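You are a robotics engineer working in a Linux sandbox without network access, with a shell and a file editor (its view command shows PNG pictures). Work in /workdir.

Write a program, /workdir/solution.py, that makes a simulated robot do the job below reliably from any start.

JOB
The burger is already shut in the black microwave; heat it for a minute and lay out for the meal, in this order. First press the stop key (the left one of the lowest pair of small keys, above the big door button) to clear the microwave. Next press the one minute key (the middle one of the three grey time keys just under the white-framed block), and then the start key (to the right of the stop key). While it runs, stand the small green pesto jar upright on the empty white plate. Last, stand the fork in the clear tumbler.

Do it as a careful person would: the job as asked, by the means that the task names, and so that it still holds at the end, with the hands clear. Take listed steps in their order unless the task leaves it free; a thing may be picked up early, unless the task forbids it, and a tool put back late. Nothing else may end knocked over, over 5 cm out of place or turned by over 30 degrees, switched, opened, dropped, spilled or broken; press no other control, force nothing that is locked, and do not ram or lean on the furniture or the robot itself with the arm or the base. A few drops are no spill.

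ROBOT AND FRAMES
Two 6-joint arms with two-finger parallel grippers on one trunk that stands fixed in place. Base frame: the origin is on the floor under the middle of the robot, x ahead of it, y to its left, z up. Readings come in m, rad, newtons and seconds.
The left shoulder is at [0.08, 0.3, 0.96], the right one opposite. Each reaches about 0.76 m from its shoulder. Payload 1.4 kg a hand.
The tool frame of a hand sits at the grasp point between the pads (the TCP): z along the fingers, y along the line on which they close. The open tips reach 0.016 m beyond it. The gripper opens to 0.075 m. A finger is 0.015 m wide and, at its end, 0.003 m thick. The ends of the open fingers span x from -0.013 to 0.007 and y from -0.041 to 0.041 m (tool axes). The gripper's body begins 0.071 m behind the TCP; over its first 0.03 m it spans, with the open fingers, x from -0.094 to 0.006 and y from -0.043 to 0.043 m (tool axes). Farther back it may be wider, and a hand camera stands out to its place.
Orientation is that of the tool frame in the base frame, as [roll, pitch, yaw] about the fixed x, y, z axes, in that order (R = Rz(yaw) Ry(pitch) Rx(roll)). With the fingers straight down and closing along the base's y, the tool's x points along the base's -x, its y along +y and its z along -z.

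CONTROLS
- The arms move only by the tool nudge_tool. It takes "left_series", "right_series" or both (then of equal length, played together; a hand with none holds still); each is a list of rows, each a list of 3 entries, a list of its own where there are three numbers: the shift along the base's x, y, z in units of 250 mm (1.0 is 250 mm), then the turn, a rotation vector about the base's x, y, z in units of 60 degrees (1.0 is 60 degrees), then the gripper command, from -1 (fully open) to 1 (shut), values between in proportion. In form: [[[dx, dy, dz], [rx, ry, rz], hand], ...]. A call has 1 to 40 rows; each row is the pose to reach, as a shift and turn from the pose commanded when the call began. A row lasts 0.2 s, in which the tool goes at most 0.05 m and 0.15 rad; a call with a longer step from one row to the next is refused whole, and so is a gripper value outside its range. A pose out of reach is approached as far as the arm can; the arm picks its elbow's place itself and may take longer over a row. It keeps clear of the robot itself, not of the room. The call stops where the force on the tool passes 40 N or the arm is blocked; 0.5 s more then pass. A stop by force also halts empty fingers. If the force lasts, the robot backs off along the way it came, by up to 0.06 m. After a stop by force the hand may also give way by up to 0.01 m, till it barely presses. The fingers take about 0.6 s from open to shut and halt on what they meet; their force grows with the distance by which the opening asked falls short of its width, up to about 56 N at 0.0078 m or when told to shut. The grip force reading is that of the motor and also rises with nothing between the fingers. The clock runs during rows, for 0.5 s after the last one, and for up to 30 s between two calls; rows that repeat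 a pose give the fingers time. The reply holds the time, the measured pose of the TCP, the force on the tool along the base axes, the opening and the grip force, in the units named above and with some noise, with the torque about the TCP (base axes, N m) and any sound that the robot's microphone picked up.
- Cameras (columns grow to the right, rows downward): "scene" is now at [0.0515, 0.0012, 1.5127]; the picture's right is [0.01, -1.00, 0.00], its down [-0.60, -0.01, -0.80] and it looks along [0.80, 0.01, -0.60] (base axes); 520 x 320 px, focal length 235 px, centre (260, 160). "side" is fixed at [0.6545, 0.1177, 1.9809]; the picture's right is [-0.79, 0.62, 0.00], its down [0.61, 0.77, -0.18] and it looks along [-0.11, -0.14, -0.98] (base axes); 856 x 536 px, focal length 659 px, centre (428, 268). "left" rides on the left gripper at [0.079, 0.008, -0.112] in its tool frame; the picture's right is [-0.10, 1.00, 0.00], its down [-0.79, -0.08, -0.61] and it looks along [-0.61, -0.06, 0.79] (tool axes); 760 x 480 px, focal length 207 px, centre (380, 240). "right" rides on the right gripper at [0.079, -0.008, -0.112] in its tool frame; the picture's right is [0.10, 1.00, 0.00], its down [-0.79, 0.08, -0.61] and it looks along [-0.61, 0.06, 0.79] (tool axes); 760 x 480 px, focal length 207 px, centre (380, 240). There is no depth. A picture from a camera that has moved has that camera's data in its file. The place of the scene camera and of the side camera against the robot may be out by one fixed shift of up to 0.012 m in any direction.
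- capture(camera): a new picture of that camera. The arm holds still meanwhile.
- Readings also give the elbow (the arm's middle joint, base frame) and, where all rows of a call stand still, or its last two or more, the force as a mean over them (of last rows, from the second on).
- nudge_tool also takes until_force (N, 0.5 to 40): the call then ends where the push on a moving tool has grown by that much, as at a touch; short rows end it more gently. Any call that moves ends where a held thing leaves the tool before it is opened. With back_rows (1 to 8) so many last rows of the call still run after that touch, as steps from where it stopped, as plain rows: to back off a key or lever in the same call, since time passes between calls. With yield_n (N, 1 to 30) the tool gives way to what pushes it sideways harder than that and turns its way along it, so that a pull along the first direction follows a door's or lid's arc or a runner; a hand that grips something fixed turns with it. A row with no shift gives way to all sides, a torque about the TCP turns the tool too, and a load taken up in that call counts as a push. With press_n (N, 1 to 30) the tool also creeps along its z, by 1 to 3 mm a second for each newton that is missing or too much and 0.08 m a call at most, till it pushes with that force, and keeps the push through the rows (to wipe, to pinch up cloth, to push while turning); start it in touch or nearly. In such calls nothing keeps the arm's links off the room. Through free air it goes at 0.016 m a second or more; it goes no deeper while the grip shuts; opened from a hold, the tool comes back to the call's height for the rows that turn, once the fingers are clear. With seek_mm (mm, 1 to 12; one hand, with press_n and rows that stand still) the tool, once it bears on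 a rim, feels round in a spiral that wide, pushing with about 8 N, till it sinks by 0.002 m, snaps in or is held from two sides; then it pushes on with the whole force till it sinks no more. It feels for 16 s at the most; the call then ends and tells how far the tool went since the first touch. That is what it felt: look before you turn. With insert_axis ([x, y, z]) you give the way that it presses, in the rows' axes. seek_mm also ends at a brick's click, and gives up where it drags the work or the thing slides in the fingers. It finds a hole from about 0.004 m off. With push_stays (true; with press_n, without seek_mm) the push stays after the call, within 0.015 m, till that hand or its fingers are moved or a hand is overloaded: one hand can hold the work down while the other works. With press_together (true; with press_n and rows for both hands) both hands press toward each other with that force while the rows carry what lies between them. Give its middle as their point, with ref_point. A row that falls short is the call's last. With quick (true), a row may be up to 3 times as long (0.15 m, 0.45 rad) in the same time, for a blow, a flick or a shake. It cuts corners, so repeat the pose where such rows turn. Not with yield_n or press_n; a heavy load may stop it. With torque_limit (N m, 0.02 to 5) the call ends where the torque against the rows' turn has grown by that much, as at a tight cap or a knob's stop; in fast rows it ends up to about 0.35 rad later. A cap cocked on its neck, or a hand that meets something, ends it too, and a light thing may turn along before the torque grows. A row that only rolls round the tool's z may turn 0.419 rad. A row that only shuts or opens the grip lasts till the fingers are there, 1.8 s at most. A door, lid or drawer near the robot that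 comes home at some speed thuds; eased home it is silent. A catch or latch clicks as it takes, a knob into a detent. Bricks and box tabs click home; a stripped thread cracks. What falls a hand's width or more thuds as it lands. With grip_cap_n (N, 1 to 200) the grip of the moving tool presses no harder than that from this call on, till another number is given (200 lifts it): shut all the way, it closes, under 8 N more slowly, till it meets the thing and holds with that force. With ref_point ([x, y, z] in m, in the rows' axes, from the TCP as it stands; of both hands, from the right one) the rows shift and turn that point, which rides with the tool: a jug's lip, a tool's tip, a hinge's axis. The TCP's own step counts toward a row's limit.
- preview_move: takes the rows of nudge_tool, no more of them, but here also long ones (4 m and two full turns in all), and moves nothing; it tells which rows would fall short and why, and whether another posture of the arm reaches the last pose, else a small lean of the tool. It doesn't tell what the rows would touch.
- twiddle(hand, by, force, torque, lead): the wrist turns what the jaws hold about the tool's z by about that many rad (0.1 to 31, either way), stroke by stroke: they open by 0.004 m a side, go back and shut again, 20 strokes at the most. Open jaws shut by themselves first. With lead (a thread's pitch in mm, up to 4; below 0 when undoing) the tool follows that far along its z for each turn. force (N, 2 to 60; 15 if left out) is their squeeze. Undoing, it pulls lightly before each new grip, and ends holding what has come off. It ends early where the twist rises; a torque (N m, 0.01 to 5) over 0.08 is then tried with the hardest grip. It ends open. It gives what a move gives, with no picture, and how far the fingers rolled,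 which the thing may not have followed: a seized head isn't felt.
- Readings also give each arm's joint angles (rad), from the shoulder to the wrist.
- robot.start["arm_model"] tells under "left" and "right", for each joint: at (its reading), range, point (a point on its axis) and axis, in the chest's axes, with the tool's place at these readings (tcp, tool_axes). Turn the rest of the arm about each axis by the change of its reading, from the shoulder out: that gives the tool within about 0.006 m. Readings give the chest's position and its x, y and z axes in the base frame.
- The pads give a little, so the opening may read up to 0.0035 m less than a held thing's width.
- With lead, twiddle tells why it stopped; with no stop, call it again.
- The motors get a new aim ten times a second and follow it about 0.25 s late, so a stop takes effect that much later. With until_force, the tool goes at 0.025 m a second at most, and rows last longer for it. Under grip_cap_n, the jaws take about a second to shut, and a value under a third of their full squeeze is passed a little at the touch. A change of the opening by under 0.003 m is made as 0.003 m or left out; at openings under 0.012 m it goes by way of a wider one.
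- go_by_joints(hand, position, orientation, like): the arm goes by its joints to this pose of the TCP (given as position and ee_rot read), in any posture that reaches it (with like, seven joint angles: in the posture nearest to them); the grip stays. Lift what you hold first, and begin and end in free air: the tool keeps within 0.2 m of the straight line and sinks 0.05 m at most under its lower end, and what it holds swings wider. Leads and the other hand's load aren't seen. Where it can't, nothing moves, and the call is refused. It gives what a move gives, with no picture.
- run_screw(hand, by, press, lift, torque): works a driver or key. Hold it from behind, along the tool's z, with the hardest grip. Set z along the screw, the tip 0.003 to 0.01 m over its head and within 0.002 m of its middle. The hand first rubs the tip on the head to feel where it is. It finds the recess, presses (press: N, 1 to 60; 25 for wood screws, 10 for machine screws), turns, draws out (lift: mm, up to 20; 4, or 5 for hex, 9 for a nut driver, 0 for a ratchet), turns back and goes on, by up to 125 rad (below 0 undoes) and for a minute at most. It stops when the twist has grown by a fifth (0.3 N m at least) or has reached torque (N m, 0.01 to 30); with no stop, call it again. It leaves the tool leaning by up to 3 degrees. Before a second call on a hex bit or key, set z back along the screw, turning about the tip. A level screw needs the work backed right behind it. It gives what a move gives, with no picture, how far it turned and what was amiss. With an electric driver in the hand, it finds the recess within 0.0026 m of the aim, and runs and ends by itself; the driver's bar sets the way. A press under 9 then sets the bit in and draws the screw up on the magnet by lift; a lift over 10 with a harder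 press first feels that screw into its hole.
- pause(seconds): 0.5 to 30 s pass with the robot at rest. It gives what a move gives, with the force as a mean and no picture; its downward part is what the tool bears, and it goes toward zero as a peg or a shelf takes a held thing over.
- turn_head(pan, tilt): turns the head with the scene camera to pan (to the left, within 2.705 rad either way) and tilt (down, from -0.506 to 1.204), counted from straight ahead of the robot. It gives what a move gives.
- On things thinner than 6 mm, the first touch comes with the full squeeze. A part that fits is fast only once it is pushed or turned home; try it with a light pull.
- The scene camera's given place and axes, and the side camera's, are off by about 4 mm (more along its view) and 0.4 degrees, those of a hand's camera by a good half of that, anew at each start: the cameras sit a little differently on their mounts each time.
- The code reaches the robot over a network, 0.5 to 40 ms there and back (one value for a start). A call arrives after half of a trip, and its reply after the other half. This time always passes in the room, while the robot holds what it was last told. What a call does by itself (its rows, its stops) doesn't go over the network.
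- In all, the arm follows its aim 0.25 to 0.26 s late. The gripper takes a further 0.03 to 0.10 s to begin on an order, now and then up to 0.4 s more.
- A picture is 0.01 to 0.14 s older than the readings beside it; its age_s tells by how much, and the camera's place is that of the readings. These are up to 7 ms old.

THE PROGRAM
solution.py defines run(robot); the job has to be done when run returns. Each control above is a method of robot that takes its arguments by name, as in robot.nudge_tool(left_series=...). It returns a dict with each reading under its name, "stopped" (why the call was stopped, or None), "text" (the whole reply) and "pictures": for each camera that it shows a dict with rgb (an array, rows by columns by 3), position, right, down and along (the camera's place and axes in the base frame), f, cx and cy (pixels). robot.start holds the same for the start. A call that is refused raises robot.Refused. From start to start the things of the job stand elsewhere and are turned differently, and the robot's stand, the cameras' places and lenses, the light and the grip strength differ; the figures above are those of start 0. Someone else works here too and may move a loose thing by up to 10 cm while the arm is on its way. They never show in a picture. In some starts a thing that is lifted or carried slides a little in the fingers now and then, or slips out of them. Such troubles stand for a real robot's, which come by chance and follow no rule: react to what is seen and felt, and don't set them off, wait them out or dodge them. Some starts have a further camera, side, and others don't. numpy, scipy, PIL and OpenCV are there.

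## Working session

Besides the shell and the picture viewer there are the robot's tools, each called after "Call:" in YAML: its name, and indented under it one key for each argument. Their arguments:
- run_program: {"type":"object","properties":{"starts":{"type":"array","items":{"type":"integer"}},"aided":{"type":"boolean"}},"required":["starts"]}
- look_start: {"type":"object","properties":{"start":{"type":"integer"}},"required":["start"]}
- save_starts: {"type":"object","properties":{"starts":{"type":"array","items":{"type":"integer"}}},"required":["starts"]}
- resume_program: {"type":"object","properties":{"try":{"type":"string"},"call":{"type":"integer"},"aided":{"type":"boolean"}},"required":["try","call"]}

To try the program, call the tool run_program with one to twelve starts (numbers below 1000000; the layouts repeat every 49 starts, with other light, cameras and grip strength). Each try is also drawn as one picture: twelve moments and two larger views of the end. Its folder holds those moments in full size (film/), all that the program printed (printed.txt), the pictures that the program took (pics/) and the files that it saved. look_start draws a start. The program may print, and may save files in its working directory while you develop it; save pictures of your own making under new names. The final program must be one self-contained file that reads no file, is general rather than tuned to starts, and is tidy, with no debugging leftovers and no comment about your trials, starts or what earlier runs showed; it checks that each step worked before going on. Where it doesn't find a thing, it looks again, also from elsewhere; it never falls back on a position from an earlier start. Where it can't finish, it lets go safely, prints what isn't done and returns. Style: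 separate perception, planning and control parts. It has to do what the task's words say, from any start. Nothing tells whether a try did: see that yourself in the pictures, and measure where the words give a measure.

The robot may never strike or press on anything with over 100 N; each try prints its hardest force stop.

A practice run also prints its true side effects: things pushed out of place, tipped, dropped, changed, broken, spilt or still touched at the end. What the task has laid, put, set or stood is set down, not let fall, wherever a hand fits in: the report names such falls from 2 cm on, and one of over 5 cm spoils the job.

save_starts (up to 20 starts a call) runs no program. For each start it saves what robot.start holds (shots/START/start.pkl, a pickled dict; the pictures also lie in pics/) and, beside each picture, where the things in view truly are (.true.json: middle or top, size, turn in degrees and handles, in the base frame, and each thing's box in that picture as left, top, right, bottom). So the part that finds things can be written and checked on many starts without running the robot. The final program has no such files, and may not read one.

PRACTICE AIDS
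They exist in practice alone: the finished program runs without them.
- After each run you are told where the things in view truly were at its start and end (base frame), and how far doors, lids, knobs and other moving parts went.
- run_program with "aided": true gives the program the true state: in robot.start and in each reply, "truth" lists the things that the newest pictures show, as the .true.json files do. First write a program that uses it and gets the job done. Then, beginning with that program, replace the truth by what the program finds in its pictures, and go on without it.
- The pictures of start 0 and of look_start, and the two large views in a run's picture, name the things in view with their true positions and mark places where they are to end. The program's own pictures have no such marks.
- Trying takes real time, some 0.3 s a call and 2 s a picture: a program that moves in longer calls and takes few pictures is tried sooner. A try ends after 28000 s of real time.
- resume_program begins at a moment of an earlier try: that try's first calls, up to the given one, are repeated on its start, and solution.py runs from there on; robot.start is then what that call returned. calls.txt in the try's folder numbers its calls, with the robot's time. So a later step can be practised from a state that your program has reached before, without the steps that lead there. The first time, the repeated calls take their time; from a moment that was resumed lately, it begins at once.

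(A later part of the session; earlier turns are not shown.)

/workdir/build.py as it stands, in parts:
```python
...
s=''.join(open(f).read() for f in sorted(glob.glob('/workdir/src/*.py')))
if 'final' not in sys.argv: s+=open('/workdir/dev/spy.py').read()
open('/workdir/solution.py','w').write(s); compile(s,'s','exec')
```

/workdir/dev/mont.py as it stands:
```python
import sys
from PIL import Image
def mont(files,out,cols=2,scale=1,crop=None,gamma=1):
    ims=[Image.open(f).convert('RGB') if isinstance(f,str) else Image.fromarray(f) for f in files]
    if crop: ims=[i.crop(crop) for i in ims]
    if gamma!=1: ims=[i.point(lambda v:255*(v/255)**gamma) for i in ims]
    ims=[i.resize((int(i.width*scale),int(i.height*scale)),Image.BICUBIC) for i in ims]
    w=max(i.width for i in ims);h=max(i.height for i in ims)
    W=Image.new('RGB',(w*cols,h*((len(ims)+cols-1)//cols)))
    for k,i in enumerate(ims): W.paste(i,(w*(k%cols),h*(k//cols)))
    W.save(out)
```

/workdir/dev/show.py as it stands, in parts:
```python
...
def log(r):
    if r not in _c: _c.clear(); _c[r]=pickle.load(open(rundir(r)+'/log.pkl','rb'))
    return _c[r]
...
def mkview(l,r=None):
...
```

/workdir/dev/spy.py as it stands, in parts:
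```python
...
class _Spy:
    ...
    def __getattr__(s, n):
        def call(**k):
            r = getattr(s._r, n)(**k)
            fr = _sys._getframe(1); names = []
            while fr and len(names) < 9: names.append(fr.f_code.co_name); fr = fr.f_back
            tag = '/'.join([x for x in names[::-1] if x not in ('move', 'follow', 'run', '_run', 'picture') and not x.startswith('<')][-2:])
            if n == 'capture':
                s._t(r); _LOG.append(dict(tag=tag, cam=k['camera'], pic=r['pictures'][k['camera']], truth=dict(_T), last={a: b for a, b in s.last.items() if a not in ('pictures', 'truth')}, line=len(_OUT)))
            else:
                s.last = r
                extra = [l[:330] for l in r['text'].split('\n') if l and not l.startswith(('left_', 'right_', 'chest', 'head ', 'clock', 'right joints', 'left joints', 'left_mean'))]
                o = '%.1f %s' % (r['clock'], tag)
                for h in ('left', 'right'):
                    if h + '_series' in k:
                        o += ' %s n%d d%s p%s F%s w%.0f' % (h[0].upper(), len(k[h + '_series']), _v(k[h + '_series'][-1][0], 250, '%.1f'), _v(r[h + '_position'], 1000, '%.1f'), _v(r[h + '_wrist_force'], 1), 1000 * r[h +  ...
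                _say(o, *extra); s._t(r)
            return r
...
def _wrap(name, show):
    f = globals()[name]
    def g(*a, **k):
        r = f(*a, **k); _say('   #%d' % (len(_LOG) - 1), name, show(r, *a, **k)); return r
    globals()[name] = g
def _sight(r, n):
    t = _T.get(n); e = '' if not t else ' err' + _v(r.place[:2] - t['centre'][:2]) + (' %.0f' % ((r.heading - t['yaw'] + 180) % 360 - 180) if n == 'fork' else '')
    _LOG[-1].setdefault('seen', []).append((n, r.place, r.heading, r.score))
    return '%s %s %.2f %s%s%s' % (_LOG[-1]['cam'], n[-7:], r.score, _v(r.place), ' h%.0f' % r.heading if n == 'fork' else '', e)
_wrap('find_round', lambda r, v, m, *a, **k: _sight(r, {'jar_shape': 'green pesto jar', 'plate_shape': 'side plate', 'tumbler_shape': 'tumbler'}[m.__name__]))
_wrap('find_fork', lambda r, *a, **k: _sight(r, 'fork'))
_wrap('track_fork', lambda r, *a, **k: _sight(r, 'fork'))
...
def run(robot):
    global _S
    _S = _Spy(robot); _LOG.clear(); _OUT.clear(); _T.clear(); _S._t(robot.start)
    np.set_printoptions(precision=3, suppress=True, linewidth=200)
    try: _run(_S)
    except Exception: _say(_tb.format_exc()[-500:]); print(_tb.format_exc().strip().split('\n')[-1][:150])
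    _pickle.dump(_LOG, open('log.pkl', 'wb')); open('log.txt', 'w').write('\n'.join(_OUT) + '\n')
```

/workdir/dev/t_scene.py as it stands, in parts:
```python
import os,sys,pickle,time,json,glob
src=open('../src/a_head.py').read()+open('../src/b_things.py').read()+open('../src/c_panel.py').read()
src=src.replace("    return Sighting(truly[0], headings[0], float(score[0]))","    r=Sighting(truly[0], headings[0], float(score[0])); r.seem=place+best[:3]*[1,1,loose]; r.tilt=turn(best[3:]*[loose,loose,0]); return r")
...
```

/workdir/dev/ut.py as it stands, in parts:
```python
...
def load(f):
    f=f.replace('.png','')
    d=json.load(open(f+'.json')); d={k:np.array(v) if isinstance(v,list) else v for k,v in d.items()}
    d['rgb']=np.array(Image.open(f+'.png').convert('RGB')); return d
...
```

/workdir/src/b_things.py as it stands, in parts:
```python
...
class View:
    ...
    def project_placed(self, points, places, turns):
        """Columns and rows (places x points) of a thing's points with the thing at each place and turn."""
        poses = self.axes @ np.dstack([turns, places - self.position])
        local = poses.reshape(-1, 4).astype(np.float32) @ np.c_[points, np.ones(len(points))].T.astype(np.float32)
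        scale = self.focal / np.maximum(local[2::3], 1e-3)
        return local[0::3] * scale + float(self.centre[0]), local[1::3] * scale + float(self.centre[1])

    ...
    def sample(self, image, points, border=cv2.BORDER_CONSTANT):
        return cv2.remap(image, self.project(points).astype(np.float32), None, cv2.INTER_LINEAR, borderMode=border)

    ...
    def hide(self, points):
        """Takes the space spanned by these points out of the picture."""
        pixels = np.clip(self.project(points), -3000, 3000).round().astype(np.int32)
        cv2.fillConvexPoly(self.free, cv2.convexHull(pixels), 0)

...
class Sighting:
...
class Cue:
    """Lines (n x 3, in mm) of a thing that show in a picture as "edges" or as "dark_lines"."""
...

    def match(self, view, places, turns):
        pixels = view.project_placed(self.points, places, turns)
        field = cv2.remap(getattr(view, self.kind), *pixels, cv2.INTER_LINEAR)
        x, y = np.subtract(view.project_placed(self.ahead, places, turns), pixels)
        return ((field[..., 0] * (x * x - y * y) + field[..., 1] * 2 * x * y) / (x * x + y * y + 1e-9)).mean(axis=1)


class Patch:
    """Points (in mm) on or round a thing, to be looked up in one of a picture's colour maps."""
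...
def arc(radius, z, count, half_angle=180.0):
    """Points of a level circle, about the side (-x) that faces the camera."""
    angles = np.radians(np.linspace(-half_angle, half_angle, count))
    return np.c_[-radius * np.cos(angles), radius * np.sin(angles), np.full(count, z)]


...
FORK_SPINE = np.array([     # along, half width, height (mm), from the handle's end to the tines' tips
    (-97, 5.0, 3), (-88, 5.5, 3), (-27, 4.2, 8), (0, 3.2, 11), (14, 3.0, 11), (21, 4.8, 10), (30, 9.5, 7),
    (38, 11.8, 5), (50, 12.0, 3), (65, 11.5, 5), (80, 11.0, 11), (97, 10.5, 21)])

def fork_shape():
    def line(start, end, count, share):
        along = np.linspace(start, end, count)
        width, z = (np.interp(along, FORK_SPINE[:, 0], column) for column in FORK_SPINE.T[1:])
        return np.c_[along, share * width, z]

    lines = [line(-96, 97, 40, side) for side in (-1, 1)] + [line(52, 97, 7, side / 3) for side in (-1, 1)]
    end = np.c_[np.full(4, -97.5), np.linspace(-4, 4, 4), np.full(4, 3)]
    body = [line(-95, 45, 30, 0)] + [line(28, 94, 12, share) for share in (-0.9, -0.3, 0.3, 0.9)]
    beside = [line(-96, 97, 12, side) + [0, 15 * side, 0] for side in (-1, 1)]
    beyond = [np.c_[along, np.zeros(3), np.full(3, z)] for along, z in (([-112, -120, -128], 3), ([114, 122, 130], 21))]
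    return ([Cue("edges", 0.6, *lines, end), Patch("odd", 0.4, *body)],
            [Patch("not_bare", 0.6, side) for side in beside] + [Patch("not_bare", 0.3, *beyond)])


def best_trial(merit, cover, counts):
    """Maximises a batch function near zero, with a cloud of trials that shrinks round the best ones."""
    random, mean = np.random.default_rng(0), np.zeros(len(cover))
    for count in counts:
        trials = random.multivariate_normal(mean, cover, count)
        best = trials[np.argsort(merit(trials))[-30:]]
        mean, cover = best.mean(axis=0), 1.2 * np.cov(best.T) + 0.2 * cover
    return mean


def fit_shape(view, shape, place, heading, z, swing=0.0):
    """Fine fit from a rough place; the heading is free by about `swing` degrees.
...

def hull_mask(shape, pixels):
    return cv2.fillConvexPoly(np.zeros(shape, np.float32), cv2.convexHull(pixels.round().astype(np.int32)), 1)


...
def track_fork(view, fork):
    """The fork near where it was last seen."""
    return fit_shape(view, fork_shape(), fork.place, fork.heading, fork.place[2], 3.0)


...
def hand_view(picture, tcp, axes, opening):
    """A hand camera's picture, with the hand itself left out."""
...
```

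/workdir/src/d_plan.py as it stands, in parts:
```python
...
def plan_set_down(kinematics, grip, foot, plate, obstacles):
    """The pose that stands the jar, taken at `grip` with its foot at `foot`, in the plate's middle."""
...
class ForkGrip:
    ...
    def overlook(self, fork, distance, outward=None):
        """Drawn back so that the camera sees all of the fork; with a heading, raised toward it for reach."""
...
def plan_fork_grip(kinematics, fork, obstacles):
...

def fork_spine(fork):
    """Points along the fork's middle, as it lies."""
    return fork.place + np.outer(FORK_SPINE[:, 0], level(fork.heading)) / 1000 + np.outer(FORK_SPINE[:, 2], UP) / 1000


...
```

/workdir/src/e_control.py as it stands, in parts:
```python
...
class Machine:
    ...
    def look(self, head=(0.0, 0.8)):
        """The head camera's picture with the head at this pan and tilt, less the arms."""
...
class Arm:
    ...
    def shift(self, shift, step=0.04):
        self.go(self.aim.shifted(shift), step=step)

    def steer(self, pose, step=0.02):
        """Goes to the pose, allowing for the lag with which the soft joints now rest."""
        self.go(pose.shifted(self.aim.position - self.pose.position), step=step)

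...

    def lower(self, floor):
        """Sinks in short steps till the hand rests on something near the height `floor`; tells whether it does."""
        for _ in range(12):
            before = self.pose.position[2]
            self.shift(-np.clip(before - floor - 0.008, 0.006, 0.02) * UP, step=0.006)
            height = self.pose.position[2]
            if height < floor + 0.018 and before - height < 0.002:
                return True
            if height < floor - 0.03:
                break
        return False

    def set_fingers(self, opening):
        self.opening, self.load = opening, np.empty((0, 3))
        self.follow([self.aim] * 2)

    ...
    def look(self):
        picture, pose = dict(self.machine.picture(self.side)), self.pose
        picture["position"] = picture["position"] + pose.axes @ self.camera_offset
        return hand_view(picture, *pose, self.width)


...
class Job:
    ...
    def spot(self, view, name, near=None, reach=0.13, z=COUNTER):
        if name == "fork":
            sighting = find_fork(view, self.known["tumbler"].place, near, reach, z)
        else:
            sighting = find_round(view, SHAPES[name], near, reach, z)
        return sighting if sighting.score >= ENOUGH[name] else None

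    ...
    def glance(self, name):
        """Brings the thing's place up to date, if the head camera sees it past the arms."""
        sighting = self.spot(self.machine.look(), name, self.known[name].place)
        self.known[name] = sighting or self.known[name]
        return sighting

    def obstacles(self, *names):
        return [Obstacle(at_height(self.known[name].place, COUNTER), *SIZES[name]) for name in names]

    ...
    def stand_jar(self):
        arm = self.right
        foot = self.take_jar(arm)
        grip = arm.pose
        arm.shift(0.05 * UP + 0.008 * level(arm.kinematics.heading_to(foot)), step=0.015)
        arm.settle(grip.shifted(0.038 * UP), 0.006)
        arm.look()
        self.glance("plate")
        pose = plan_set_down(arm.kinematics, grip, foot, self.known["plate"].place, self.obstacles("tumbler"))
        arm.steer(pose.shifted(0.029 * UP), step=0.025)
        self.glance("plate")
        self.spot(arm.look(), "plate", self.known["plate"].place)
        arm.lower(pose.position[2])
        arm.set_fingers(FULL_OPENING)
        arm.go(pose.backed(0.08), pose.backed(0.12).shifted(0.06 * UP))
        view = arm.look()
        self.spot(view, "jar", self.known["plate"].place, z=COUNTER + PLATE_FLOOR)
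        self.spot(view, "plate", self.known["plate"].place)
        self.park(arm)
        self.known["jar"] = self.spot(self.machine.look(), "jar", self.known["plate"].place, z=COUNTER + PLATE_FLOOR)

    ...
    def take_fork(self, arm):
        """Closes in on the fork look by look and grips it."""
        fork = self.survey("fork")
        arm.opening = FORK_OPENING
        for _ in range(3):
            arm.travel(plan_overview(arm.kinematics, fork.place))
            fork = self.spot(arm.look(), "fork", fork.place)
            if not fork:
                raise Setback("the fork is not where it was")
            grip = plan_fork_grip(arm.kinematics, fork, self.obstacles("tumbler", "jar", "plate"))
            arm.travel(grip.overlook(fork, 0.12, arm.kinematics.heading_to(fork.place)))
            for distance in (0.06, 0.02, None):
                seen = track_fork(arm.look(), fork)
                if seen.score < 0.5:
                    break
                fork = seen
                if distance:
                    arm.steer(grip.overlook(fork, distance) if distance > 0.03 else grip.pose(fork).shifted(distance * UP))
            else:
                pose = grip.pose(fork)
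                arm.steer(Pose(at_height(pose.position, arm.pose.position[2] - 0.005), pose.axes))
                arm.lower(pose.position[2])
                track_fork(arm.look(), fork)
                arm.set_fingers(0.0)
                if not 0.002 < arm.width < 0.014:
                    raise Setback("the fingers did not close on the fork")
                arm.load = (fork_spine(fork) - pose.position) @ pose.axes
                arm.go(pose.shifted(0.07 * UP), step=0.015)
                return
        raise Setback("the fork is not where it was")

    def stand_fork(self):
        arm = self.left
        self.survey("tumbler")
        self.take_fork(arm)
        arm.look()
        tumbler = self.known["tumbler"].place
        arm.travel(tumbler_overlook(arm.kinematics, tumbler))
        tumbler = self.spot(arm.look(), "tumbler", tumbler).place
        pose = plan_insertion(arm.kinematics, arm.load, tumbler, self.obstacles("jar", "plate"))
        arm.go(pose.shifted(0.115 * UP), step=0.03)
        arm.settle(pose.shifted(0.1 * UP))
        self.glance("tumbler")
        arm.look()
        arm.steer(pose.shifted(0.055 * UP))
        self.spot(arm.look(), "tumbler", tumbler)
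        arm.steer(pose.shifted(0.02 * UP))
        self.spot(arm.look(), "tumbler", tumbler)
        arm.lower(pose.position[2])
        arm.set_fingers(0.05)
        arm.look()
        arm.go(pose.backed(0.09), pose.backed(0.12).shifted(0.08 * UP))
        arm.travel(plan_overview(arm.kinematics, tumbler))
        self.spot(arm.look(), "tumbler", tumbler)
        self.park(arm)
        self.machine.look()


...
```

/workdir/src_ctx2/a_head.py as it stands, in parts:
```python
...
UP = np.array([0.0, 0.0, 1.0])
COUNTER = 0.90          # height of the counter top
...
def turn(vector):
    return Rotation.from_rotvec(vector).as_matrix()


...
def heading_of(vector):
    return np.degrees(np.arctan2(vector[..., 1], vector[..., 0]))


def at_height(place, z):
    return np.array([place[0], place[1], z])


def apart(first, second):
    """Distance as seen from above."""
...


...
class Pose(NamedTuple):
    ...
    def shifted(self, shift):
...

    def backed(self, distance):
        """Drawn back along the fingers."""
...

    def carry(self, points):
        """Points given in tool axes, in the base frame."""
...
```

View /workdir/m1.png

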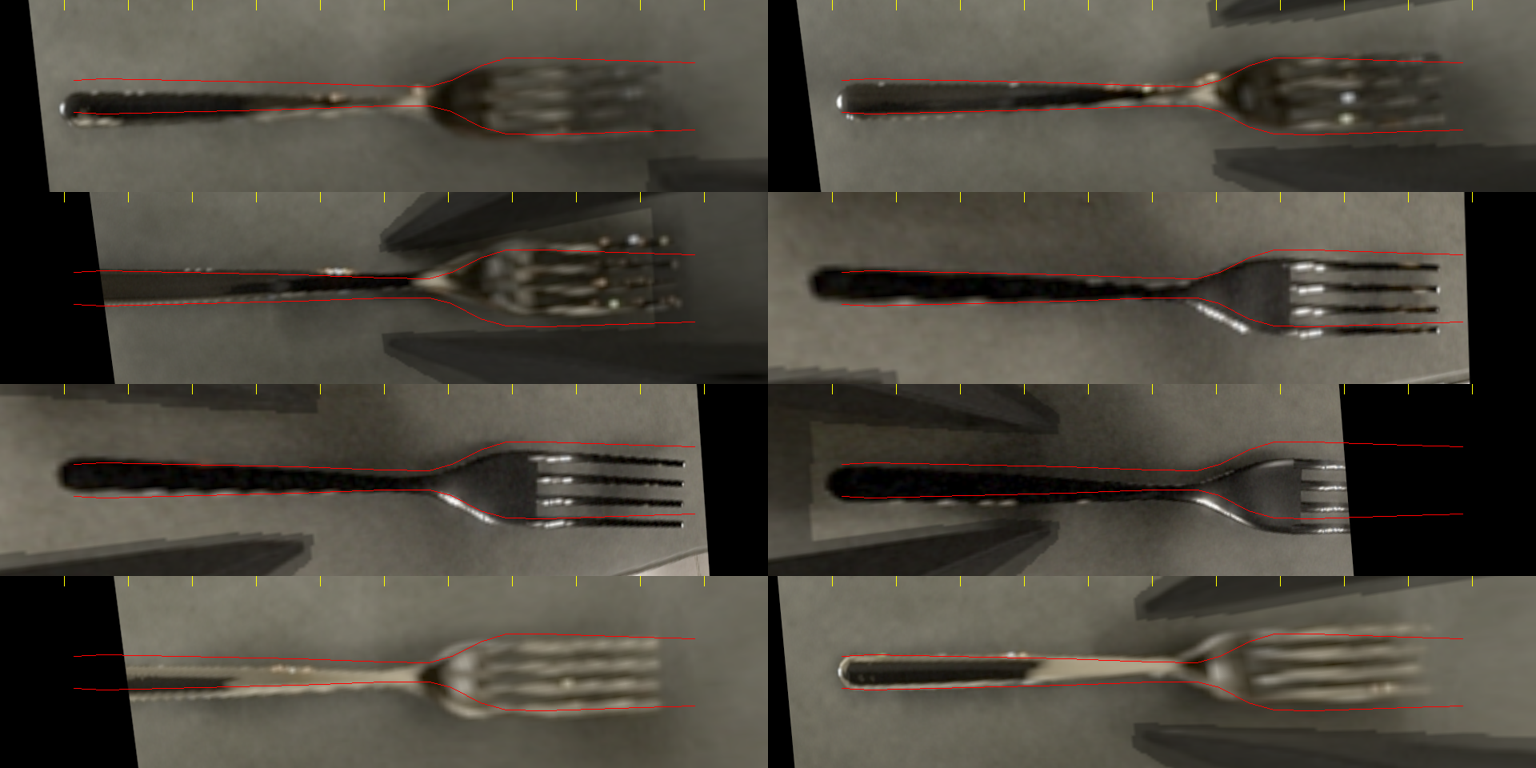

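```bash
cd /workdir && python - <<'E'
p='src/b_things.py'; s=open(p).read()
a=s.index('def fork_shape():'); b=s.index('def best_trial(')
s=s[:a]+'''def fork_line(start, end, count, share=0.0):
    """Points along the fork, at this share of its half width from the middle."""
    along = np.linspace(start, end, count)
    width, z = (np.interp(along, FORK_SPINE[:, 0], column) for column in FORK_SPINE.T[1:])
    return np.c_[along, share * width, z]


def fork_shape():
    lines = [fork_line(-96, 97, 40, side) for side in (-1, 1)] + [fork_line(58, 97, 7, side / 3) for side in (-1, 1)]
    end = np.c_[np.full(4, -97.5), np.linspace(-4, 4, 4), np.full(4, 3)]
    body = [fork_line(-95, 45, 30)] + [fork_line(28, 94, 12, share) for share in (-0.9, -0.3, 0.3, 0.9)]
    beside = [fork_line(-96, 97, 12, side) + [0, 15 * side, 0] for side in (-1, 1)]
    beyond = [np.c_[along, np.zeros(3), np.full(3, z)] for along, z in (([-112, -120, -128], 3), ([114, 122, 130], 21))]
    return ([Cue("edges", 0.6, *lines, end), Patch("odd", 0.4, *body)],
            [Patch("not_bare", 0.6, side) for side in beside] + [Patch("not_bare", 0.3, *beyond)])


def part_in_view(view, shape, place, heading):
    """The shape less those points of its signs that are hidden or out of the picture at this place."""
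    room = cv2.erode(view.free, np.ones((9, 9)), borderValue=0)
    for sign in shape[0]:
        shown = view.sample(room, (place + sign.points @ turn(np.radians(heading) * UP).T)[None])[0] > 0.5
        if shown.mean() > 0.3:
            sign.keep(shown)
    return shape


'''+s[b:]
s=s.replace('''    def match(self, view, places, turns):
        pixels = view.project_placed(self.points, places, turns)
        field =''','''    def keep(self, chosen):
        self.points, self.ahead = self.points[chosen], self.ahead[chosen]

    def match(self, view, places, turns):
        pixels = view.project_placed(self.points, places, turns)
        field =''')
s=s.replace('''    def match(self, view, places, turns):
        pixels = view.project_placed(self.points, places, turns)
        return cv2''','''    def keep(self, chosen):
        self.points = self.points[chosen]

    def match(self, view, places, turns):
        pixels = view.project_placed(self.points, places, turns)
        return cv2''')
s=s.replace('''    return fit_shape(view, fork_shape(), fork.place, fork.heading, fork.place[2], 3.0)''','''    place = at_height(fork.place, COUNTER)
    return fit_shape(view, part_in_view(view, fork_shape(), place, fork.heading), place, fork.heading, COUNTER, 3.0)''')
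open(p,'w').write(s)
E
cd dev && cat > t_ftr.py <<'E'
from show import *
for r,ii in (('9:0',(44,45,46,47)),('9:4',(48,49,50,51)),('7:0',(49,50))):
    L=log(r)
    for i in ii:
        t=L[i]['truth']['fork']; v=mkview(L[i],r); p=at_height(t['centre'],.9); o=f'{r} {i}'
        for d in ([0,0,0],[.012,.008,0],[-.012,-.008,0],[.05,0,0]):
            s=track_fork(v,Sighting(p+d,t['yaw'],1)); o+=' | %s %.0f %.2f'%((1000*(s.place-p)).round().astype(int),s.heading-t['yaw'],s.score)
        print(o)
E
python t_ftr.py
```

```text
9:0 44 | [  6   5 -10] -1 0.71 | [  5   5 -11] -1 0.71 | [  6   5 -10] -1 0.71 | [-11  18  -4] -1 0.60
9:0 45 | [ 4  2 -9] -2 0.83 | [ 5  3 -9] -2 0.84 | [  5   2 -10] -2 0.84 | [ 1  5 -8] -2 0.79
9:0 46 | [-3 -2 -6] -1 0.84 | [-3 -3 -6] -1 0.87 | [-4 -2 -4] -1 0.82 | [-3 -2 -6] -1 0.86
9:0 47 | [ 10  -4 -12] -1 0.87 | [ 11  -4 -13] -1 0.89 | [-5 -3 -6] -0 0.85 | [  7  -4 -12] -1 0.87
9:4 48 | [ 7 -7  0] 2 0.92 | [ 7 -7  0] 2 0.92 | [ 7 -7  0] 2 0.92 | [ 7 -7  0] 2 0.92
9:4 49 | [  7 -11 -10] 2 0.75 | [-4 -5 15] 2 0.79 | [  7 -11 -11] 2 0.75 | [  6 -10 -14] 2 0.74
9:4 50 | [-3  8  9] 2 0.78 | [-4  8  9] 2 0.81 | [-4  9  9] 2 0.76 | [34 -2 -3] 24 0.44
9:4 51 | [-4  1  2] 2 0.91 | [-4 -1  0] 2 0.90 | [-4 -3 -9] 2 0.93 | [ 65   4 -11] -6 0.26
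7:0 49 | [ -1   0 -10] 1 0.86 | [ -1   0 -10] 1 0.82 | [-4  2 -6] 0 0.87 | [ 5  1 -4] 0 0.73
7:0 50 | [ -1  -2 -10] -1 0.86 | [ 0 -1 -5] -1 0.86 | [  0  -3 -11] -1 0.87 | [ 0 -2 -2] -1 0.83
```

```bash
cd /workdir/dev && python show.py 3 0.6 9:0 35m 36m 39m 9:4 40 43 44
```

```text
(no output)
```

View /workdir/m1.png

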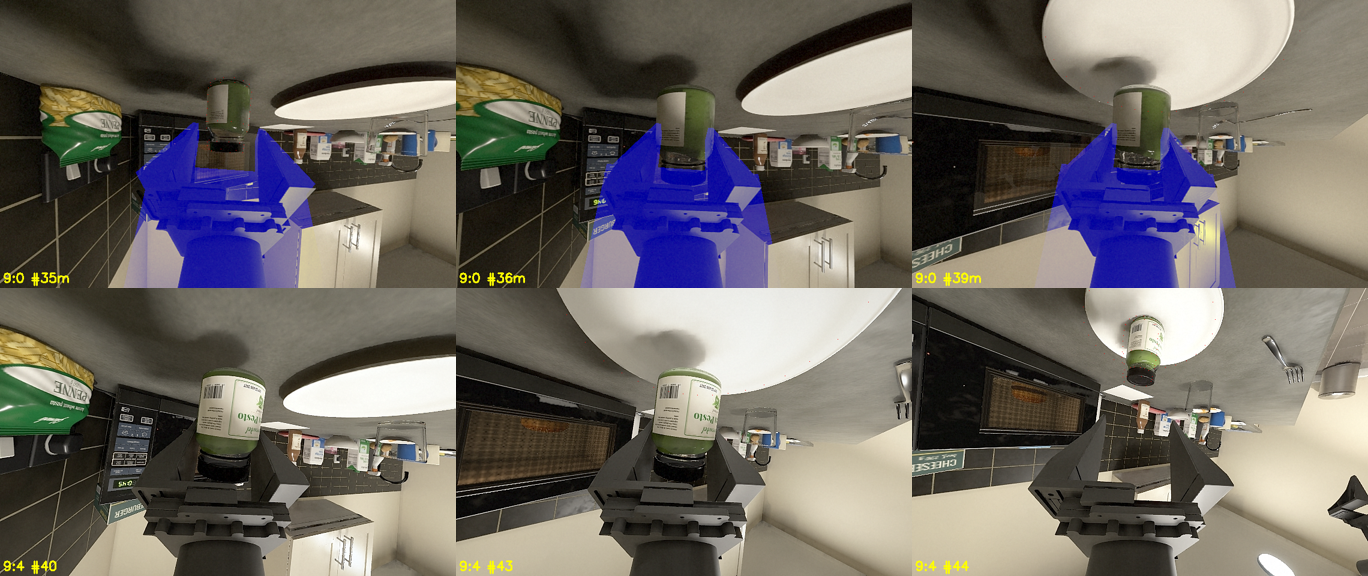

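```bash
cd /workdir && python - <<'E'
import pickle,numpy as np
from scipy.spatial.transform import Rotation as R
F=[];
for s in range(60):
    d=pickle.load(open(f'shots/{s}/start.pkl','rb')); p=d['pictures']['left']
    A=R.from_euler('xyz',d['left_ee_rot']).as_matrix()
    F.append([p['f'],d['pictures']['right']['f'],d['pictures']['scene']['f'],*(1000*(np.array(p['position'])-d['left_position'])@A),np.degrees(np.arctan2(*(np.array(p['along'])@A)[[0,2]])),p['rgb'].shape[0]])
F=np.array(F); np.set_printoptions(precision=1,suppress=True); print(np.percentile(F,[0,25,50,75,100],axis=0))
E
python - <<'E'
p='/workdir/src/b_things.py'; s=open(p).read()
s=s.replace('''def hull_mask(''','''def track_round(view, make_shape, place):
    """A round thing on the counter near where it was last seen; a part of it in view will do."""
    place, facing = at_height(place, COUNTER), heading_of(place - view.position)
    shape = part_in_view(view, make_shape(apart(place, view.position)), place, facing)
    return fit_shape(view, shape, place, facing, COUNTER)


def hull_mask(''')
open(p,'w').write(s)
p='/workdir/src/d_plan.py'; s=open(p).read()
s=s.replace('''def fork_spine(fork):''','''def fork_hull(fork):
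    """Points along both edges of the fork, as it lies."""
    return fork.place + np.vstack([fork_line(-97, 97, 14, side) for side in (-1, 1)]) @ turn(np.radians(fork.heading) * UP).T / 1000


def fork_spine(fork):''')
open(p,'w').write(s)
p='/workdir/src/e_control.py'; s=open(p).read()
s=s.replace('''        return hand_view(picture, *pose, self.width)
''','''        view = hand_view(picture, *pose, self.width)
        if len(self.load):
            view.hide(pose.carry(self.load))
        return view
''')
a=s.index('    def lower(self, floor):'); b=s.index('    def set_fingers')
s=s[:a]+'''    def lower(self, floor):
        """Sinks in short steps till the hand rests on something; tells whether that is near the height `floor`."""
        lag = 0.0
        while lag < 0.024 and self.pose.position[2] > floor - 0.025:
            before = self.pose.position[2]
            step = np.clip(before - floor - 0.008, 0.006, 0.016)
            self.shift(-step * UP, step=0.006)
            sunk = before - self.pose.position[2]
            lag += step - sunk
            if sunk < 0.5 * step and self.pose.position[2] < floor + 0.012:
                break
        return abs(self.pose.position[2] - floor) < 0.022

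'''+s[b:]
s=s.replace('''        grip = arm.pose
        arm.shift(0.05''','''        grip = arm.pose
        arm.load = (foot + np.vstack([arc(33, -3, 9), arc(33, 92, 9)]) / 1000 - grip.position) @ grip.axes
        arm.shift(0.05''')
s=s.replace('''        self.glance("plate")
        self.spot(arm.look(), "plate", self.known["plate"].place)
        arm.lower''','''        self.glance("plate")
        plate = track_round(arm.look(), plate_shape, self.known["plate"].place)
        if plate.score > 0.5:
            pose = plan_set_down(arm.kinematics, grip, foot, plate.place, self.obstacles("tumbler"))
            arm.steer(pose.shifted(0.018 * UP))
        arm.lower''')
s=s.replace("arm.load = (fork_spine(fork) - pose.position) @ pose.axes","arm.load = (fork_hull(fork) - pose.position) @ pose.axes")
s=s.replace('''arm.steer(grip.overlook(fork, distance) if distance > 0.03 else grip.pose(fork).shifted(distance * UP))''','''arm.steer(grip.overlook(fork, distance) if distance > 0.03 else grip.pose(fork).backed(distance))''')
s=s.replace("                fork = seen\n","                fork = Sighting(at_height(seen.place, COUNTER), seen.heading, seen.score)\n")
s=s.replace('''            grip = plan_fork_grip(''','''            fork.place[2] = COUNTER
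            grip = plan_fork_grip(''')
s=s.replace('''        arm.steer(pose.shifted(0.055 * UP))
        self.spot(arm.look(), "tumbler", tumbler)
        arm.steer(pose.shifted(0.02 * UP))
        self.spot(arm.look(), "tumbler", tumbler)
''','''        arm.steer(pose.shifted(0.055 * UP))
        track_round(arm.look(), tumbler_shape, tumbler)
        arm.steer(pose.shifted(0.025 * UP))
        track_round(arm.look(), tumbler_shape, tumbler)
''')
s=s.replace('''tumbler = self.spot(arm.look(), "tumbler", tumbler).place''','''tumbler = at_height(self.spot(arm.look(), "tumbler", tumbler).place, COUNTER)''')
open(p,'w').write(s)
p='/workdir/dev/spy.py'; s=open(p).read()
s=s.replace("_wrap('find_fork'","_wrap('track_round', lambda r, v, m, *a, **k: _sight(r, {'jar_shape': 'green pesto jar', 'plate_shape': 'side plate', 'tumbler_shape': 'tumbler'}[m.__name__]))\n_wrap('find_fork'")
s=s.replace("if x not in ('move', 'follow',","if x not in ('move', 'follow', 'go', 'shift',")
s=s.replace("_tb.format_exc()[-500:]","'EXC ' + ' '.join(l.strip().split(', in ')[-1] for l in _tb.format_exc().split('\\n') if 'File' in l) + ' ' + _tb.format_exc().strip().split('\\n')[-1]")
open(p,'w').write(s)
E
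cd /workdir && python build.py
```

```text
[[ 207.3  207.3  192.    78.9    7.3 -112.2  -37.7  480. ]
 [ 207.3  207.3  207.5   79.4    7.7 -112.   -37.6  480. ]
 [ 207.3  207.3  227.2   79.5    7.8 -111.8  -37.6  480. ]
 [ 207.3  207.3  241.8   79.6    7.9 -111.7  -37.6  480. ]
 [ 207.3  207.3  265.9   80.3    8.3 -110.9  -37.5  480. ]]
```

Call:
run_program:
  starts: [0,4,18]
  aided: true

```text
start 0: the program ran to its end; ended at 86 s after 111 calls; force stops 0; side effects: fork is still touched; picture: runs/010_start0/film.png
truly, at the start (base frame, m): stop key middle [0.804, -0.289, 0.976], slid to -0.0 (shut 0.0, open 0.001); one min key middle [0.798, -0.309, 1.046], slid to -0.0 (shut 0.0, open 0.001); start key middle [0.793, -0.327, 0.977], slid to -0.0 (shut 0.0, open 0.001); green pesto jar middle [0.568, -0.17, 0.943], turned 44.0 degrees; side plate middle [0.533, 0.007, 0.91], turned 175.0 degrees; fork middle [0.523, 0.346, 0.911], turned 0.0 degrees; tumbler middle [0.546, 0.201, 0.946], turned -136.0 degrees; lid middle [0.568, -0.17, 0.983], turned 44.0 degrees; top drawer middle [0.592, 0.467, 0.779], slid to 0.0 (shut 0.0, open 0.475); right cupboard door middle [0.394, -0.135, 0.51], turned to 0.0 degrees (shut 0.0, open 108.0); second drawer middle [0.592, 0.467, 0.635], slid to 0.0 (shut 0.0, open 0.475); pasta bag middle [0.714, -0.409, 0.962], turned -180.0 degrees
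truly, at the end (base frame, m): stop key middle [0.804, -0.289, 0.976], slid to -0.0 (shut 0.0, open 0.001); one min key middle [0.798, -0.309, 1.046], slid to -0.0 (shut 0.0, open 0.001); start key middle [0.793, -0.327, 0.977], slid to -0.0 (shut 0.0, open 0.001); green pesto jar middle [0.541, 0.013, 0.949], turned 64.0 degrees; side plate middle [0.533, 0.007, 0.91], turned 175.0 degrees; fork middle [0.533, 0.349, 0.962], turned 0.0 degrees; tumbler middle [0.546, 0.201, 0.946], turned -136.0 degrees; top drawer middle [0.592, 0.467, 0.779], slid to 0.0 (shut 0.0, open 0.475); cheese slice middle [0.695, 0.64, 0.909]; cheese saucer middle [0.695, 0.64, 0.91], turned -90.0 degrees; lid middle [0.541, 0.013, 0.989], turned 64.0 degrees; second drawer middle [0.592, 0.467, 0.635], slid to 0.0 (shut 0.0, open 0.475); sheet of kitchen paper middle [0.96, 0.265, 0.9], its own corners [[0.855, 0.365, 0.9], [0.855, 0.165, 0.9], [1.065, 0.165, 0.9], [1.065, 0.365, 0.9]], 100% lying open; brown sauce bottle middle [0.98, 0.41, 0.998], turned -98.0 degrees
truly, parts that move: stop key slides from 0 (shut) to 1 (open) mm: -0 at the start, -0 to 0.8 on the way, -0 at the end; one min key slides from 0 (shut) to 1 (open) mm: -0 at the start, -0 to 0.7 on the way, -0 at the end; start key slides from 0 (shut) to 1 (open) mm: -0 at the start, -0 to 0.8 on the way, -0 at the end; top drawer slides from 0 (shut) to 475 (open) mm: 0 at the start, 0 to 0 on the way, 0 at the end; right cupboard door turns from 0 (shut) to 108 (open) degrees: 0 at the start, 0 to 0 on the way, 0 at the end; second drawer slides from 0 (shut) to 475 (open) mm: 0 at the start, 0 to 0 on the way, 0 at the end; thaw by weight key slides from 0 (shut) to 1 (open) mm: -0 at the start, -0 to -0 on the way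, -0 at the end; pizza key slides from 0 (shut) to 1 (open) mm: -0 at the start, -0 to -0 on the way, -0 at the end
<run_path>.Setback: a move was cut short: out of reach

start 4: the program ran to its end; ended at 106 s after 133 calls; force stops 0; side effects: none; picture: runs/010_start4/film.png
truly, at the start (base frame, m): stop key middle [0.754, -0.289, 0.976], slid to -0.0 (shut 0.0, open 0.001); one min key middle [0.748, -0.309, 1.046], slid to -0.0 (shut 0.0, open 0.001); start key middle [0.743, -0.327, 0.977], slid to -0.0 (shut 0.0, open 0.001); green pesto jar middle [0.503, -0.165, 0.943], turned -126.0 degrees; side plate middle [0.488, 0.024, 0.91], turned 2.0 degrees; fork middle [0.347, 0.259, 0.911], turned 102.0 degrees; tumbler middle [0.534, 0.31, 0.946], turned 5.0 degrees; lid middle [0.503, -0.165, 0.983], turned -126.0 degrees; pasta bag middle [0.664, -0.409, 0.962], turned -180.0 degrees; microwave wall switch middle [0.666, -0.439, 1.046], turned to 10.0 degrees (shut -10.0, open 10.0); ten sec key middle [0.742, -0.329, 1.046], slid to -0.0 (shut 0.0, open 0.001); ready meal key middle [0.742, -0.329, 1.065], slid to -0.0 (shut 0.0, open 0.001); weight up key middle [0.744, -0.324, 1.012], slid to -0.0 (shut 0.0, open 0.001); time of day key middle [0.744, -0.324, 0.997], slid to -0.0 (shut 0.0, open 0.001); pizza key middle [0.742, -0.329, 1.081], slid to -0.0 (shut 0.0, open 0.001); cook power key middle [0.748, -0.309, 1.031], slid to -0.0 (shut 0.0, open 0.001)
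truly, at the end (base frame, m): stop key middle [0.754, -0.289, 0.976], slid to -0.0 (shut 0.0, open 0.001); one min key middle [0.748, -0.309, 1.046], slid to -0.0 (shut 0.0, open 0.001); start key middle [0.743, -0.327, 0.977], slid to -0.0 (shut 0.0, open 0.001); green pesto jar middle [0.496, 0.031, 0.949], turned -105.0 degrees; side plate middle [0.488, 0.024, 0.91], turned 2.0 degrees; fork middle [0.565, 0.314, 0.99], turned -170.0 degrees; tumbler middle [0.534, 0.31, 0.946], turned 5.0 degrees; microwave wall switch middle [0.666, -0.439, 1.046], turned to 10.0 degrees (shut -10.0, open 10.0)
truly, parts that move: stop key slides from 0 (shut) to 1 (open) mm: -0 at the start, -0 to 0.7 on the way, -0 at the end; one min key slides from 0 (shut) to 1 (open) mm: -0 at the start, -0 to 0.6 on the way, -0 at the end; start key slides from 0 (shut) to 1 (open) mm: -0 at the start, -0 to 0.5 on the way, -0 at the end; microwave wall switch turns from -10 (shut) to 10 (open) degrees: 10 at the start, 10 to 10 on the way, 10 at the end; ten sec key slides from 0 (shut) to 1 (open) mm: -0 at the start, -0 to -0 on the way, -0 at the end; ready meal key slides from 0 (shut) to 1 (open) mm: -0 at the start, -0 to -0 on the way, -0 at the end; weight up key slides from 0 (shut) to 1 (open) mm: -0 at the start, -0 to -0 on the way, -0 at the end; time of day key slides from 0 (shut) to 1 (open) mm: -0 at the start, -0 to -0 on the way, -0 at the end

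start 18: the program ran to its end; ended at 68 s after 98 calls; force stops 0; side effects: none; picture: runs/010_start18/film.png
truly, at the start (base frame, m): stop key middle [0.804, -0.389, 0.976], slid to -0.0 (shut 0.0, open 0.001); one min key middle [0.798, -0.409, 1.046], slid to -0.0 (shut 0.0, open 0.001); start key middle [0.793, -0.427, 0.977], slid to -0.0 (shut 0.0, open 0.001); green pesto jar middle [0.599, -0.292, 0.943], turned -55.0 degrees; side plate middle [0.452, -0.055, 0.91], turned 4.0 degrees; fork middle [0.465, 0.192, 0.911], turned 112.0 degrees; tumbler middle [0.59, 0.11, 0.946], turned -90.0 degrees; lid middle [0.599, -0.292, 0.983], turned -55.0 degrees; top drawer middle [0.592, 0.367, 0.779], slid to 0.0 (shut 0.0, open 0.475); second drawer middle [0.592, 0.367, 0.635], slid to 0.0 (shut 0.0, open 0.475); right cupboard door middle [0.394, -0.235, 0.51], turned to 0.0 degrees (shut 0.0, open 108.0)
truly, at the end (base frame, m): stop key middle [0.804, -0.389, 0.976], slid to -0.0 (shut 0.0, open 0.001); one min key middle [0.798, -0.409, 1.046], slid to -0.0 (shut 0.0, open 0.001); start key middle [0.793, -0.427, 0.977], slid to -0.0 (shut 0.0, open 0.001); green pesto jar middle [0.599, -0.292, 0.943], turned -55.0 degrees; side plate middle [0.452, -0.055, 0.91], turned 4.0 degrees; fork middle [0.465, 0.192, 0.911], turned 112.0 degrees; tumbler middle [0.59, 0.11, 0.946], turned -90.0 degrees; baked potato key middle [0.798, -0.409, 1.081], slid to -0.0 (shut 0.0, open 0.001); thaw by weight key middle [0.794, -0.424, 1.101], slid to -0.0 (shut 0.0, open 0.001); thaw by time key middle [0.802, -0.393, 1.101], slid to -0.0 (shut 0.0, open 0.001); pizza key middle [0.792, -0.429, 1.081], slid to -0.0 (shut 0.0,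 open 0.001); popcorn key middle [0.804, -0.389, 1.081], slid to -0.0 (shut 0.0, open 0.001); hot drink key middle [0.798, -0.409, 1.065], slid to -0.0 (shut 0.0, open 0.001); ready meal key middle [0.792, -0.429, 1.065], slid to -0.0 (shut 0.0, open 0.001); mixed vegetables key middle [0.804, -0.389, 1.065], slid to -0.0 (shut 0.0, open 0.001); ten sec key middle [0.792, -0.429, 1.046], slid to -0.0 (shut 0.0, open 0.001)
truly, parts that move: stop key slides from 0 (shut) to 1 (open) mm: -0 at the start, -0 to 0.3 on the way, -0 at the end; one min key slides from 0 (shut) to 1 (open) mm: -0 at the start, -0 to -0 on the way, -0 at the end; start key slides from 0 (shut) to 1 (open) mm: -0 at the start, -0 to -0 on the way, -0 at the end; top drawer slides from 0 (shut) to 475 (open) mm: 0 at the start, 0 to 0 on the way, 0 at the end; second drawer slides from 0 (shut) to 475 (open) mm: 0 at the start, 0 to 0 on the way, 0 at the end; right cupboard door turns from 0 (shut) to 108 (open) degrees: 0 at the start, 0 to 0 on the way, 0 at the end; pizza key slides from 0 (shut) to 1 (open) mm: -0 at the start, -0 to -0 on the way, -0 at the end; thaw by weight key slides from 0 (shut) to 1 (open) mm: -0 at the start, -0 to -0 on the way, -0 at the end
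<run_path>.Setback: the one minute key did not click
```

```bash
cd /workdir && for s in 0 4 18; do grep -h "TRUE green\|e plate" runs/010_start$s/log.txt | tail -7 | grep -v TRUE; sed -n '/take_fork\/travel/,$p' runs/010_start$s/log.txt | cut -c1-230; echo; done
```

```text
   #39 find_round scene e plate 0.53 (536 5 900) err(3 -2)
   #40 track_round right e plate 0.98 (537 11 902) err(4 4)
   #41 find_round right e plate 0.70 (539 4 902) err(6 -3)
73.3 take_fork/travel L n9 d(240.4 -249.8 -16.4) p(401.7 329.4 1133.8) F(-3 1 -2) w32
   #45 find_fork left fork 0.83 (528 353 893) h-2 err(5 7) -2
   #45 plan_fork_grip ForkGrip(tines_down=False, tilt=10, lean=0)
76.1 take_fork/travel L n4 d(90.9 20.2 -106.5) p(487.7 348.0 1030.2) F(-10 -2 -5) w32
   #46 track_fork left fork 0.83 (521 347 892) h-1 err(-2 1) -1
77.8 take_fork/steer L n4 d(25.8 -1.1 -56.3) p(514.9 349.0 971.1) F(10 1 3) w32
   #47 track_fork left fork 0.88 (520 344 890) h-0 err(-3 -2) -0
79.0 take_fork/steer L n2 d(10.6 -5.0 -35.6) p(527.4 345.9 942.2) F(-3 -0 0) w32
   #48 track_fork left fork 0.91 (525 344 893) h-1 err(2 -2) -1
80.0 take_fork/steer L n1 d(6.2 -1.9 -5.0) p(530.9 343.1 933.2) F(-7 0 -2) w32
81.0 take_fork/lower L n2 d(0.0 0.0 -9.4) p(533.7 343.2 926.0) F(8 0 3) w32
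81.7 take_fork/lower L n1 d(0.0 0.0 -6.0) p(533.8 343.6 919.0) F(2 -0 1) w32
82.5 take_fork/lower L n1 d(0.0 0.0 -6.0) p(533.1 343.3 915.5) F(2 0 4) w32
83.2 take_fork/lower L n1 d(0.0 0.0 -6.0) p(532.9 343.4 915.4) F(7 1 7) w32
   #49 track_fork left fork 0.92 (527 343 894) h-1 err(4 -3) -1
84.6 take_fork/set_fingers L n2 d(0.0 0.0 0.0) p(533.1 345.5 914.8) F(0 0 4) w6
   TRUE fork (528 349 911) yaw 0.0 tilt 1 [0.9, 0.922]
85.9 stand_fork/take_fork L n6 d(-0.2 1.6 83.0) p(528.1 344.6 949.1) F(-1 0 -0) w6 left hand out of reach, approached as far as the arm can: row 4 (row 4: joint 4 at its end (1 is at the shoulder); short by 0.005 m and 0.0 rad)
   TRUE fork (533 349 962) yaw 0.0 tilt 2 [0.948, 0.975]
EXC run run stand_fork take_fork go follow move <run_path>.Setback: a move was cut short: out of reach

   #40 find_round scene e plate 0.52 (501 33 900) err(13 9)
   #41 track_round right e plate 0.89 (496 29 903) err(8 5)
   #42 find_round right e plate 0.63 (489 30 905) err(1 6)
71.9 take_fork/travel L n10 d(122.9 -308.5 -39.6) p(282.8 271.9 1109.9) F(0 2 1) w32
   #46 find_fork left fork 0.94 (354 252 900) h103 err(7 -7) 1
   #46 plan_fork_grip ForkGrip(tines_down=True, tilt=0, lean=0)
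75.9 take_fork/travel L n10 d(50.4 -29.4 -78.5) p(332.0 243.3 1034.5) F(3 -1 3) w32
   #47 track_fork left fork 0.79 (353 254 893) h104 err(6 -5) 2
77.5 take_fork/steer L n4 d(22.1 6.9 -58.5) p(354.0 249.9 975.2) F(-6 1 -2) w32
   #48 track_fork left fork 0.70 (342 257 905) h103 err(-5 -2) 1
78.9 take_fork/steer L n3 d(-4.6 -24.8 -39.2) p(352.2 225.4 938.7) F(1 0 2) w32
   #49 track_fork left fork 0.91 (342 263 901) h104 err(-5 4) 2
80.0 take_fork/steer L n1 d(-2.0 5.6 -5.0) p(350.0 229.0 932.5) F(2 -2 2) w32
80.9 take_fork/lower L n2 d(0.0 0.0 -8.5) p(349.8 229.2 925.1) F(1 -2 2) w32
81.6 take_fork/lower L n1 d(0.0 0.0 -6.0) p(350.1 229.0 919.0) F(-1 -0 2) w32
82.3 take_fork/lower L n1 d(0.0 0.0 -6.0) p(350.4 229.0 914.8) F(0 -1 4) w32
83.0 take_fork/lower L n1 d(0.0 0.0 -6.0) p(350.5 229.0 914.5) F(2 -2 8) w32
   #50 track_fork left fork 0.92 (343 262 900) h104 err(-4 3) 2
84.5 take_fork/set_fingers L n2 d(0.0 0.0 0.0) p(349.1 228.7 914.4) F(1 -2 8) w8
86.2 stand_fork/take_fork L n6 d(1.5 1.2 83.3) p(349.6 230.7 980.7) F(-1 -1 -3) w8
   TRUE fork (346 260 976) yaw 102.0 tilt 1 [0.964, 0.988]
89.3 stand_fork/travel L n12 d(124.2 153.5 129.0) p(472.7 384.2 1113.9) F(3 1 3) w8
   TRUE fork (454 383 1084) yaw 179.0 tilt 44 [1.008, 1.161]
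   #52 find_round left tumbler 0.70 (533 313 906) err(-1 3)
91.6 _run_code/stand_fork L n5 d(69.3 -71.1 41.0) p(545.7 313.3 1149.9) F(5 2 2) w8
   TRUE fork (548 316 1111) yaw 171.0 tilt 80 [1.013, 1.21]
92.3 settle/steer L n1 d(-2.0 0.1 -8.9) p(543.1 313.3 1139.5) F(7 2 2) w8
   TRUE fork (546 315 1101) yaw 171.0 tilt 80 [1.003, 1.199]
   #53 find_round scene tumbler 0.53 (547 317 900) err(13 7)
93.7 stand_fork/steer L n3 d(0.6 0.1 -43.5) p(541.4 313.5 1103.8) F(-0 0 2) w8
   TRUE fork (545 315 1066) yaw 170.0 tilt 81 [0.967, 1.164]
   #55 track_round left tumbler 0.27 (547 306 909) err(13 -4)
94.9 stand_fork/steer L n2 d(2.3 -0.1 -37.8) p(543.5 314.0 1066.6) F(-0 1 2) w8
   TRUE fork (547 315 1029) yaw 170.0 tilt 81 [0.93, 1.127]
   #56 track_round left tumbler 0.58 (545 324 902) err(11 14)
96.4 stand_fork/lower L n3 d(0.0 0.0 -16.0) p(543.3 313.7 1050.4) F(-2 -0 2) w8
   TRUE fork (547 315 1013) yaw 170.0 tilt 81 [0.914, 1.111]
97.1 stand_fork/lower L n1 d(0.0 0.0 -6.0) p(543.7 313.5 1045.3) F(-2 1 2) w8
   TRUE fork (547 315 1007) yaw 171.0 tilt 81 [0.909, 1.106]
97.8 stand_fork/lower L n1 d(0.0 0.0 -6.0) p(545.3 313.6 1045.6) F(1 0 3) w8
98.9 stand_fork/set_fingers L n2 d(0.0 0.0 0.0) p(544.3 313.8 1041.9) F(0 0 3) w50
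   TRUE fork (565 314 990) yaw -170.0 tilt 58 [0.902, 1.079]
100.7 _run_code/stand_fork L n6 d(-119.6 -3.6 99.8) p(425.4 310.8 1133.2) F(1 1 -4) w50
102.7 stand_fork/travel L n7 d(-12.0 -0.0 -4.1) p(412.0 310.9 1134.6) F(-5 0 -7) w50
   #58 find_round left tumbler 0.48 (528 311 898) err(-6 1)
105.5 stand_fork/park L n9 d(-252.9 270.0 16.4) p(159.4 580.4 1150.8) F(2 2 4) w50

   #2 find_round scene e plate 0.97 (455 -63 900) err(3 -8)
```

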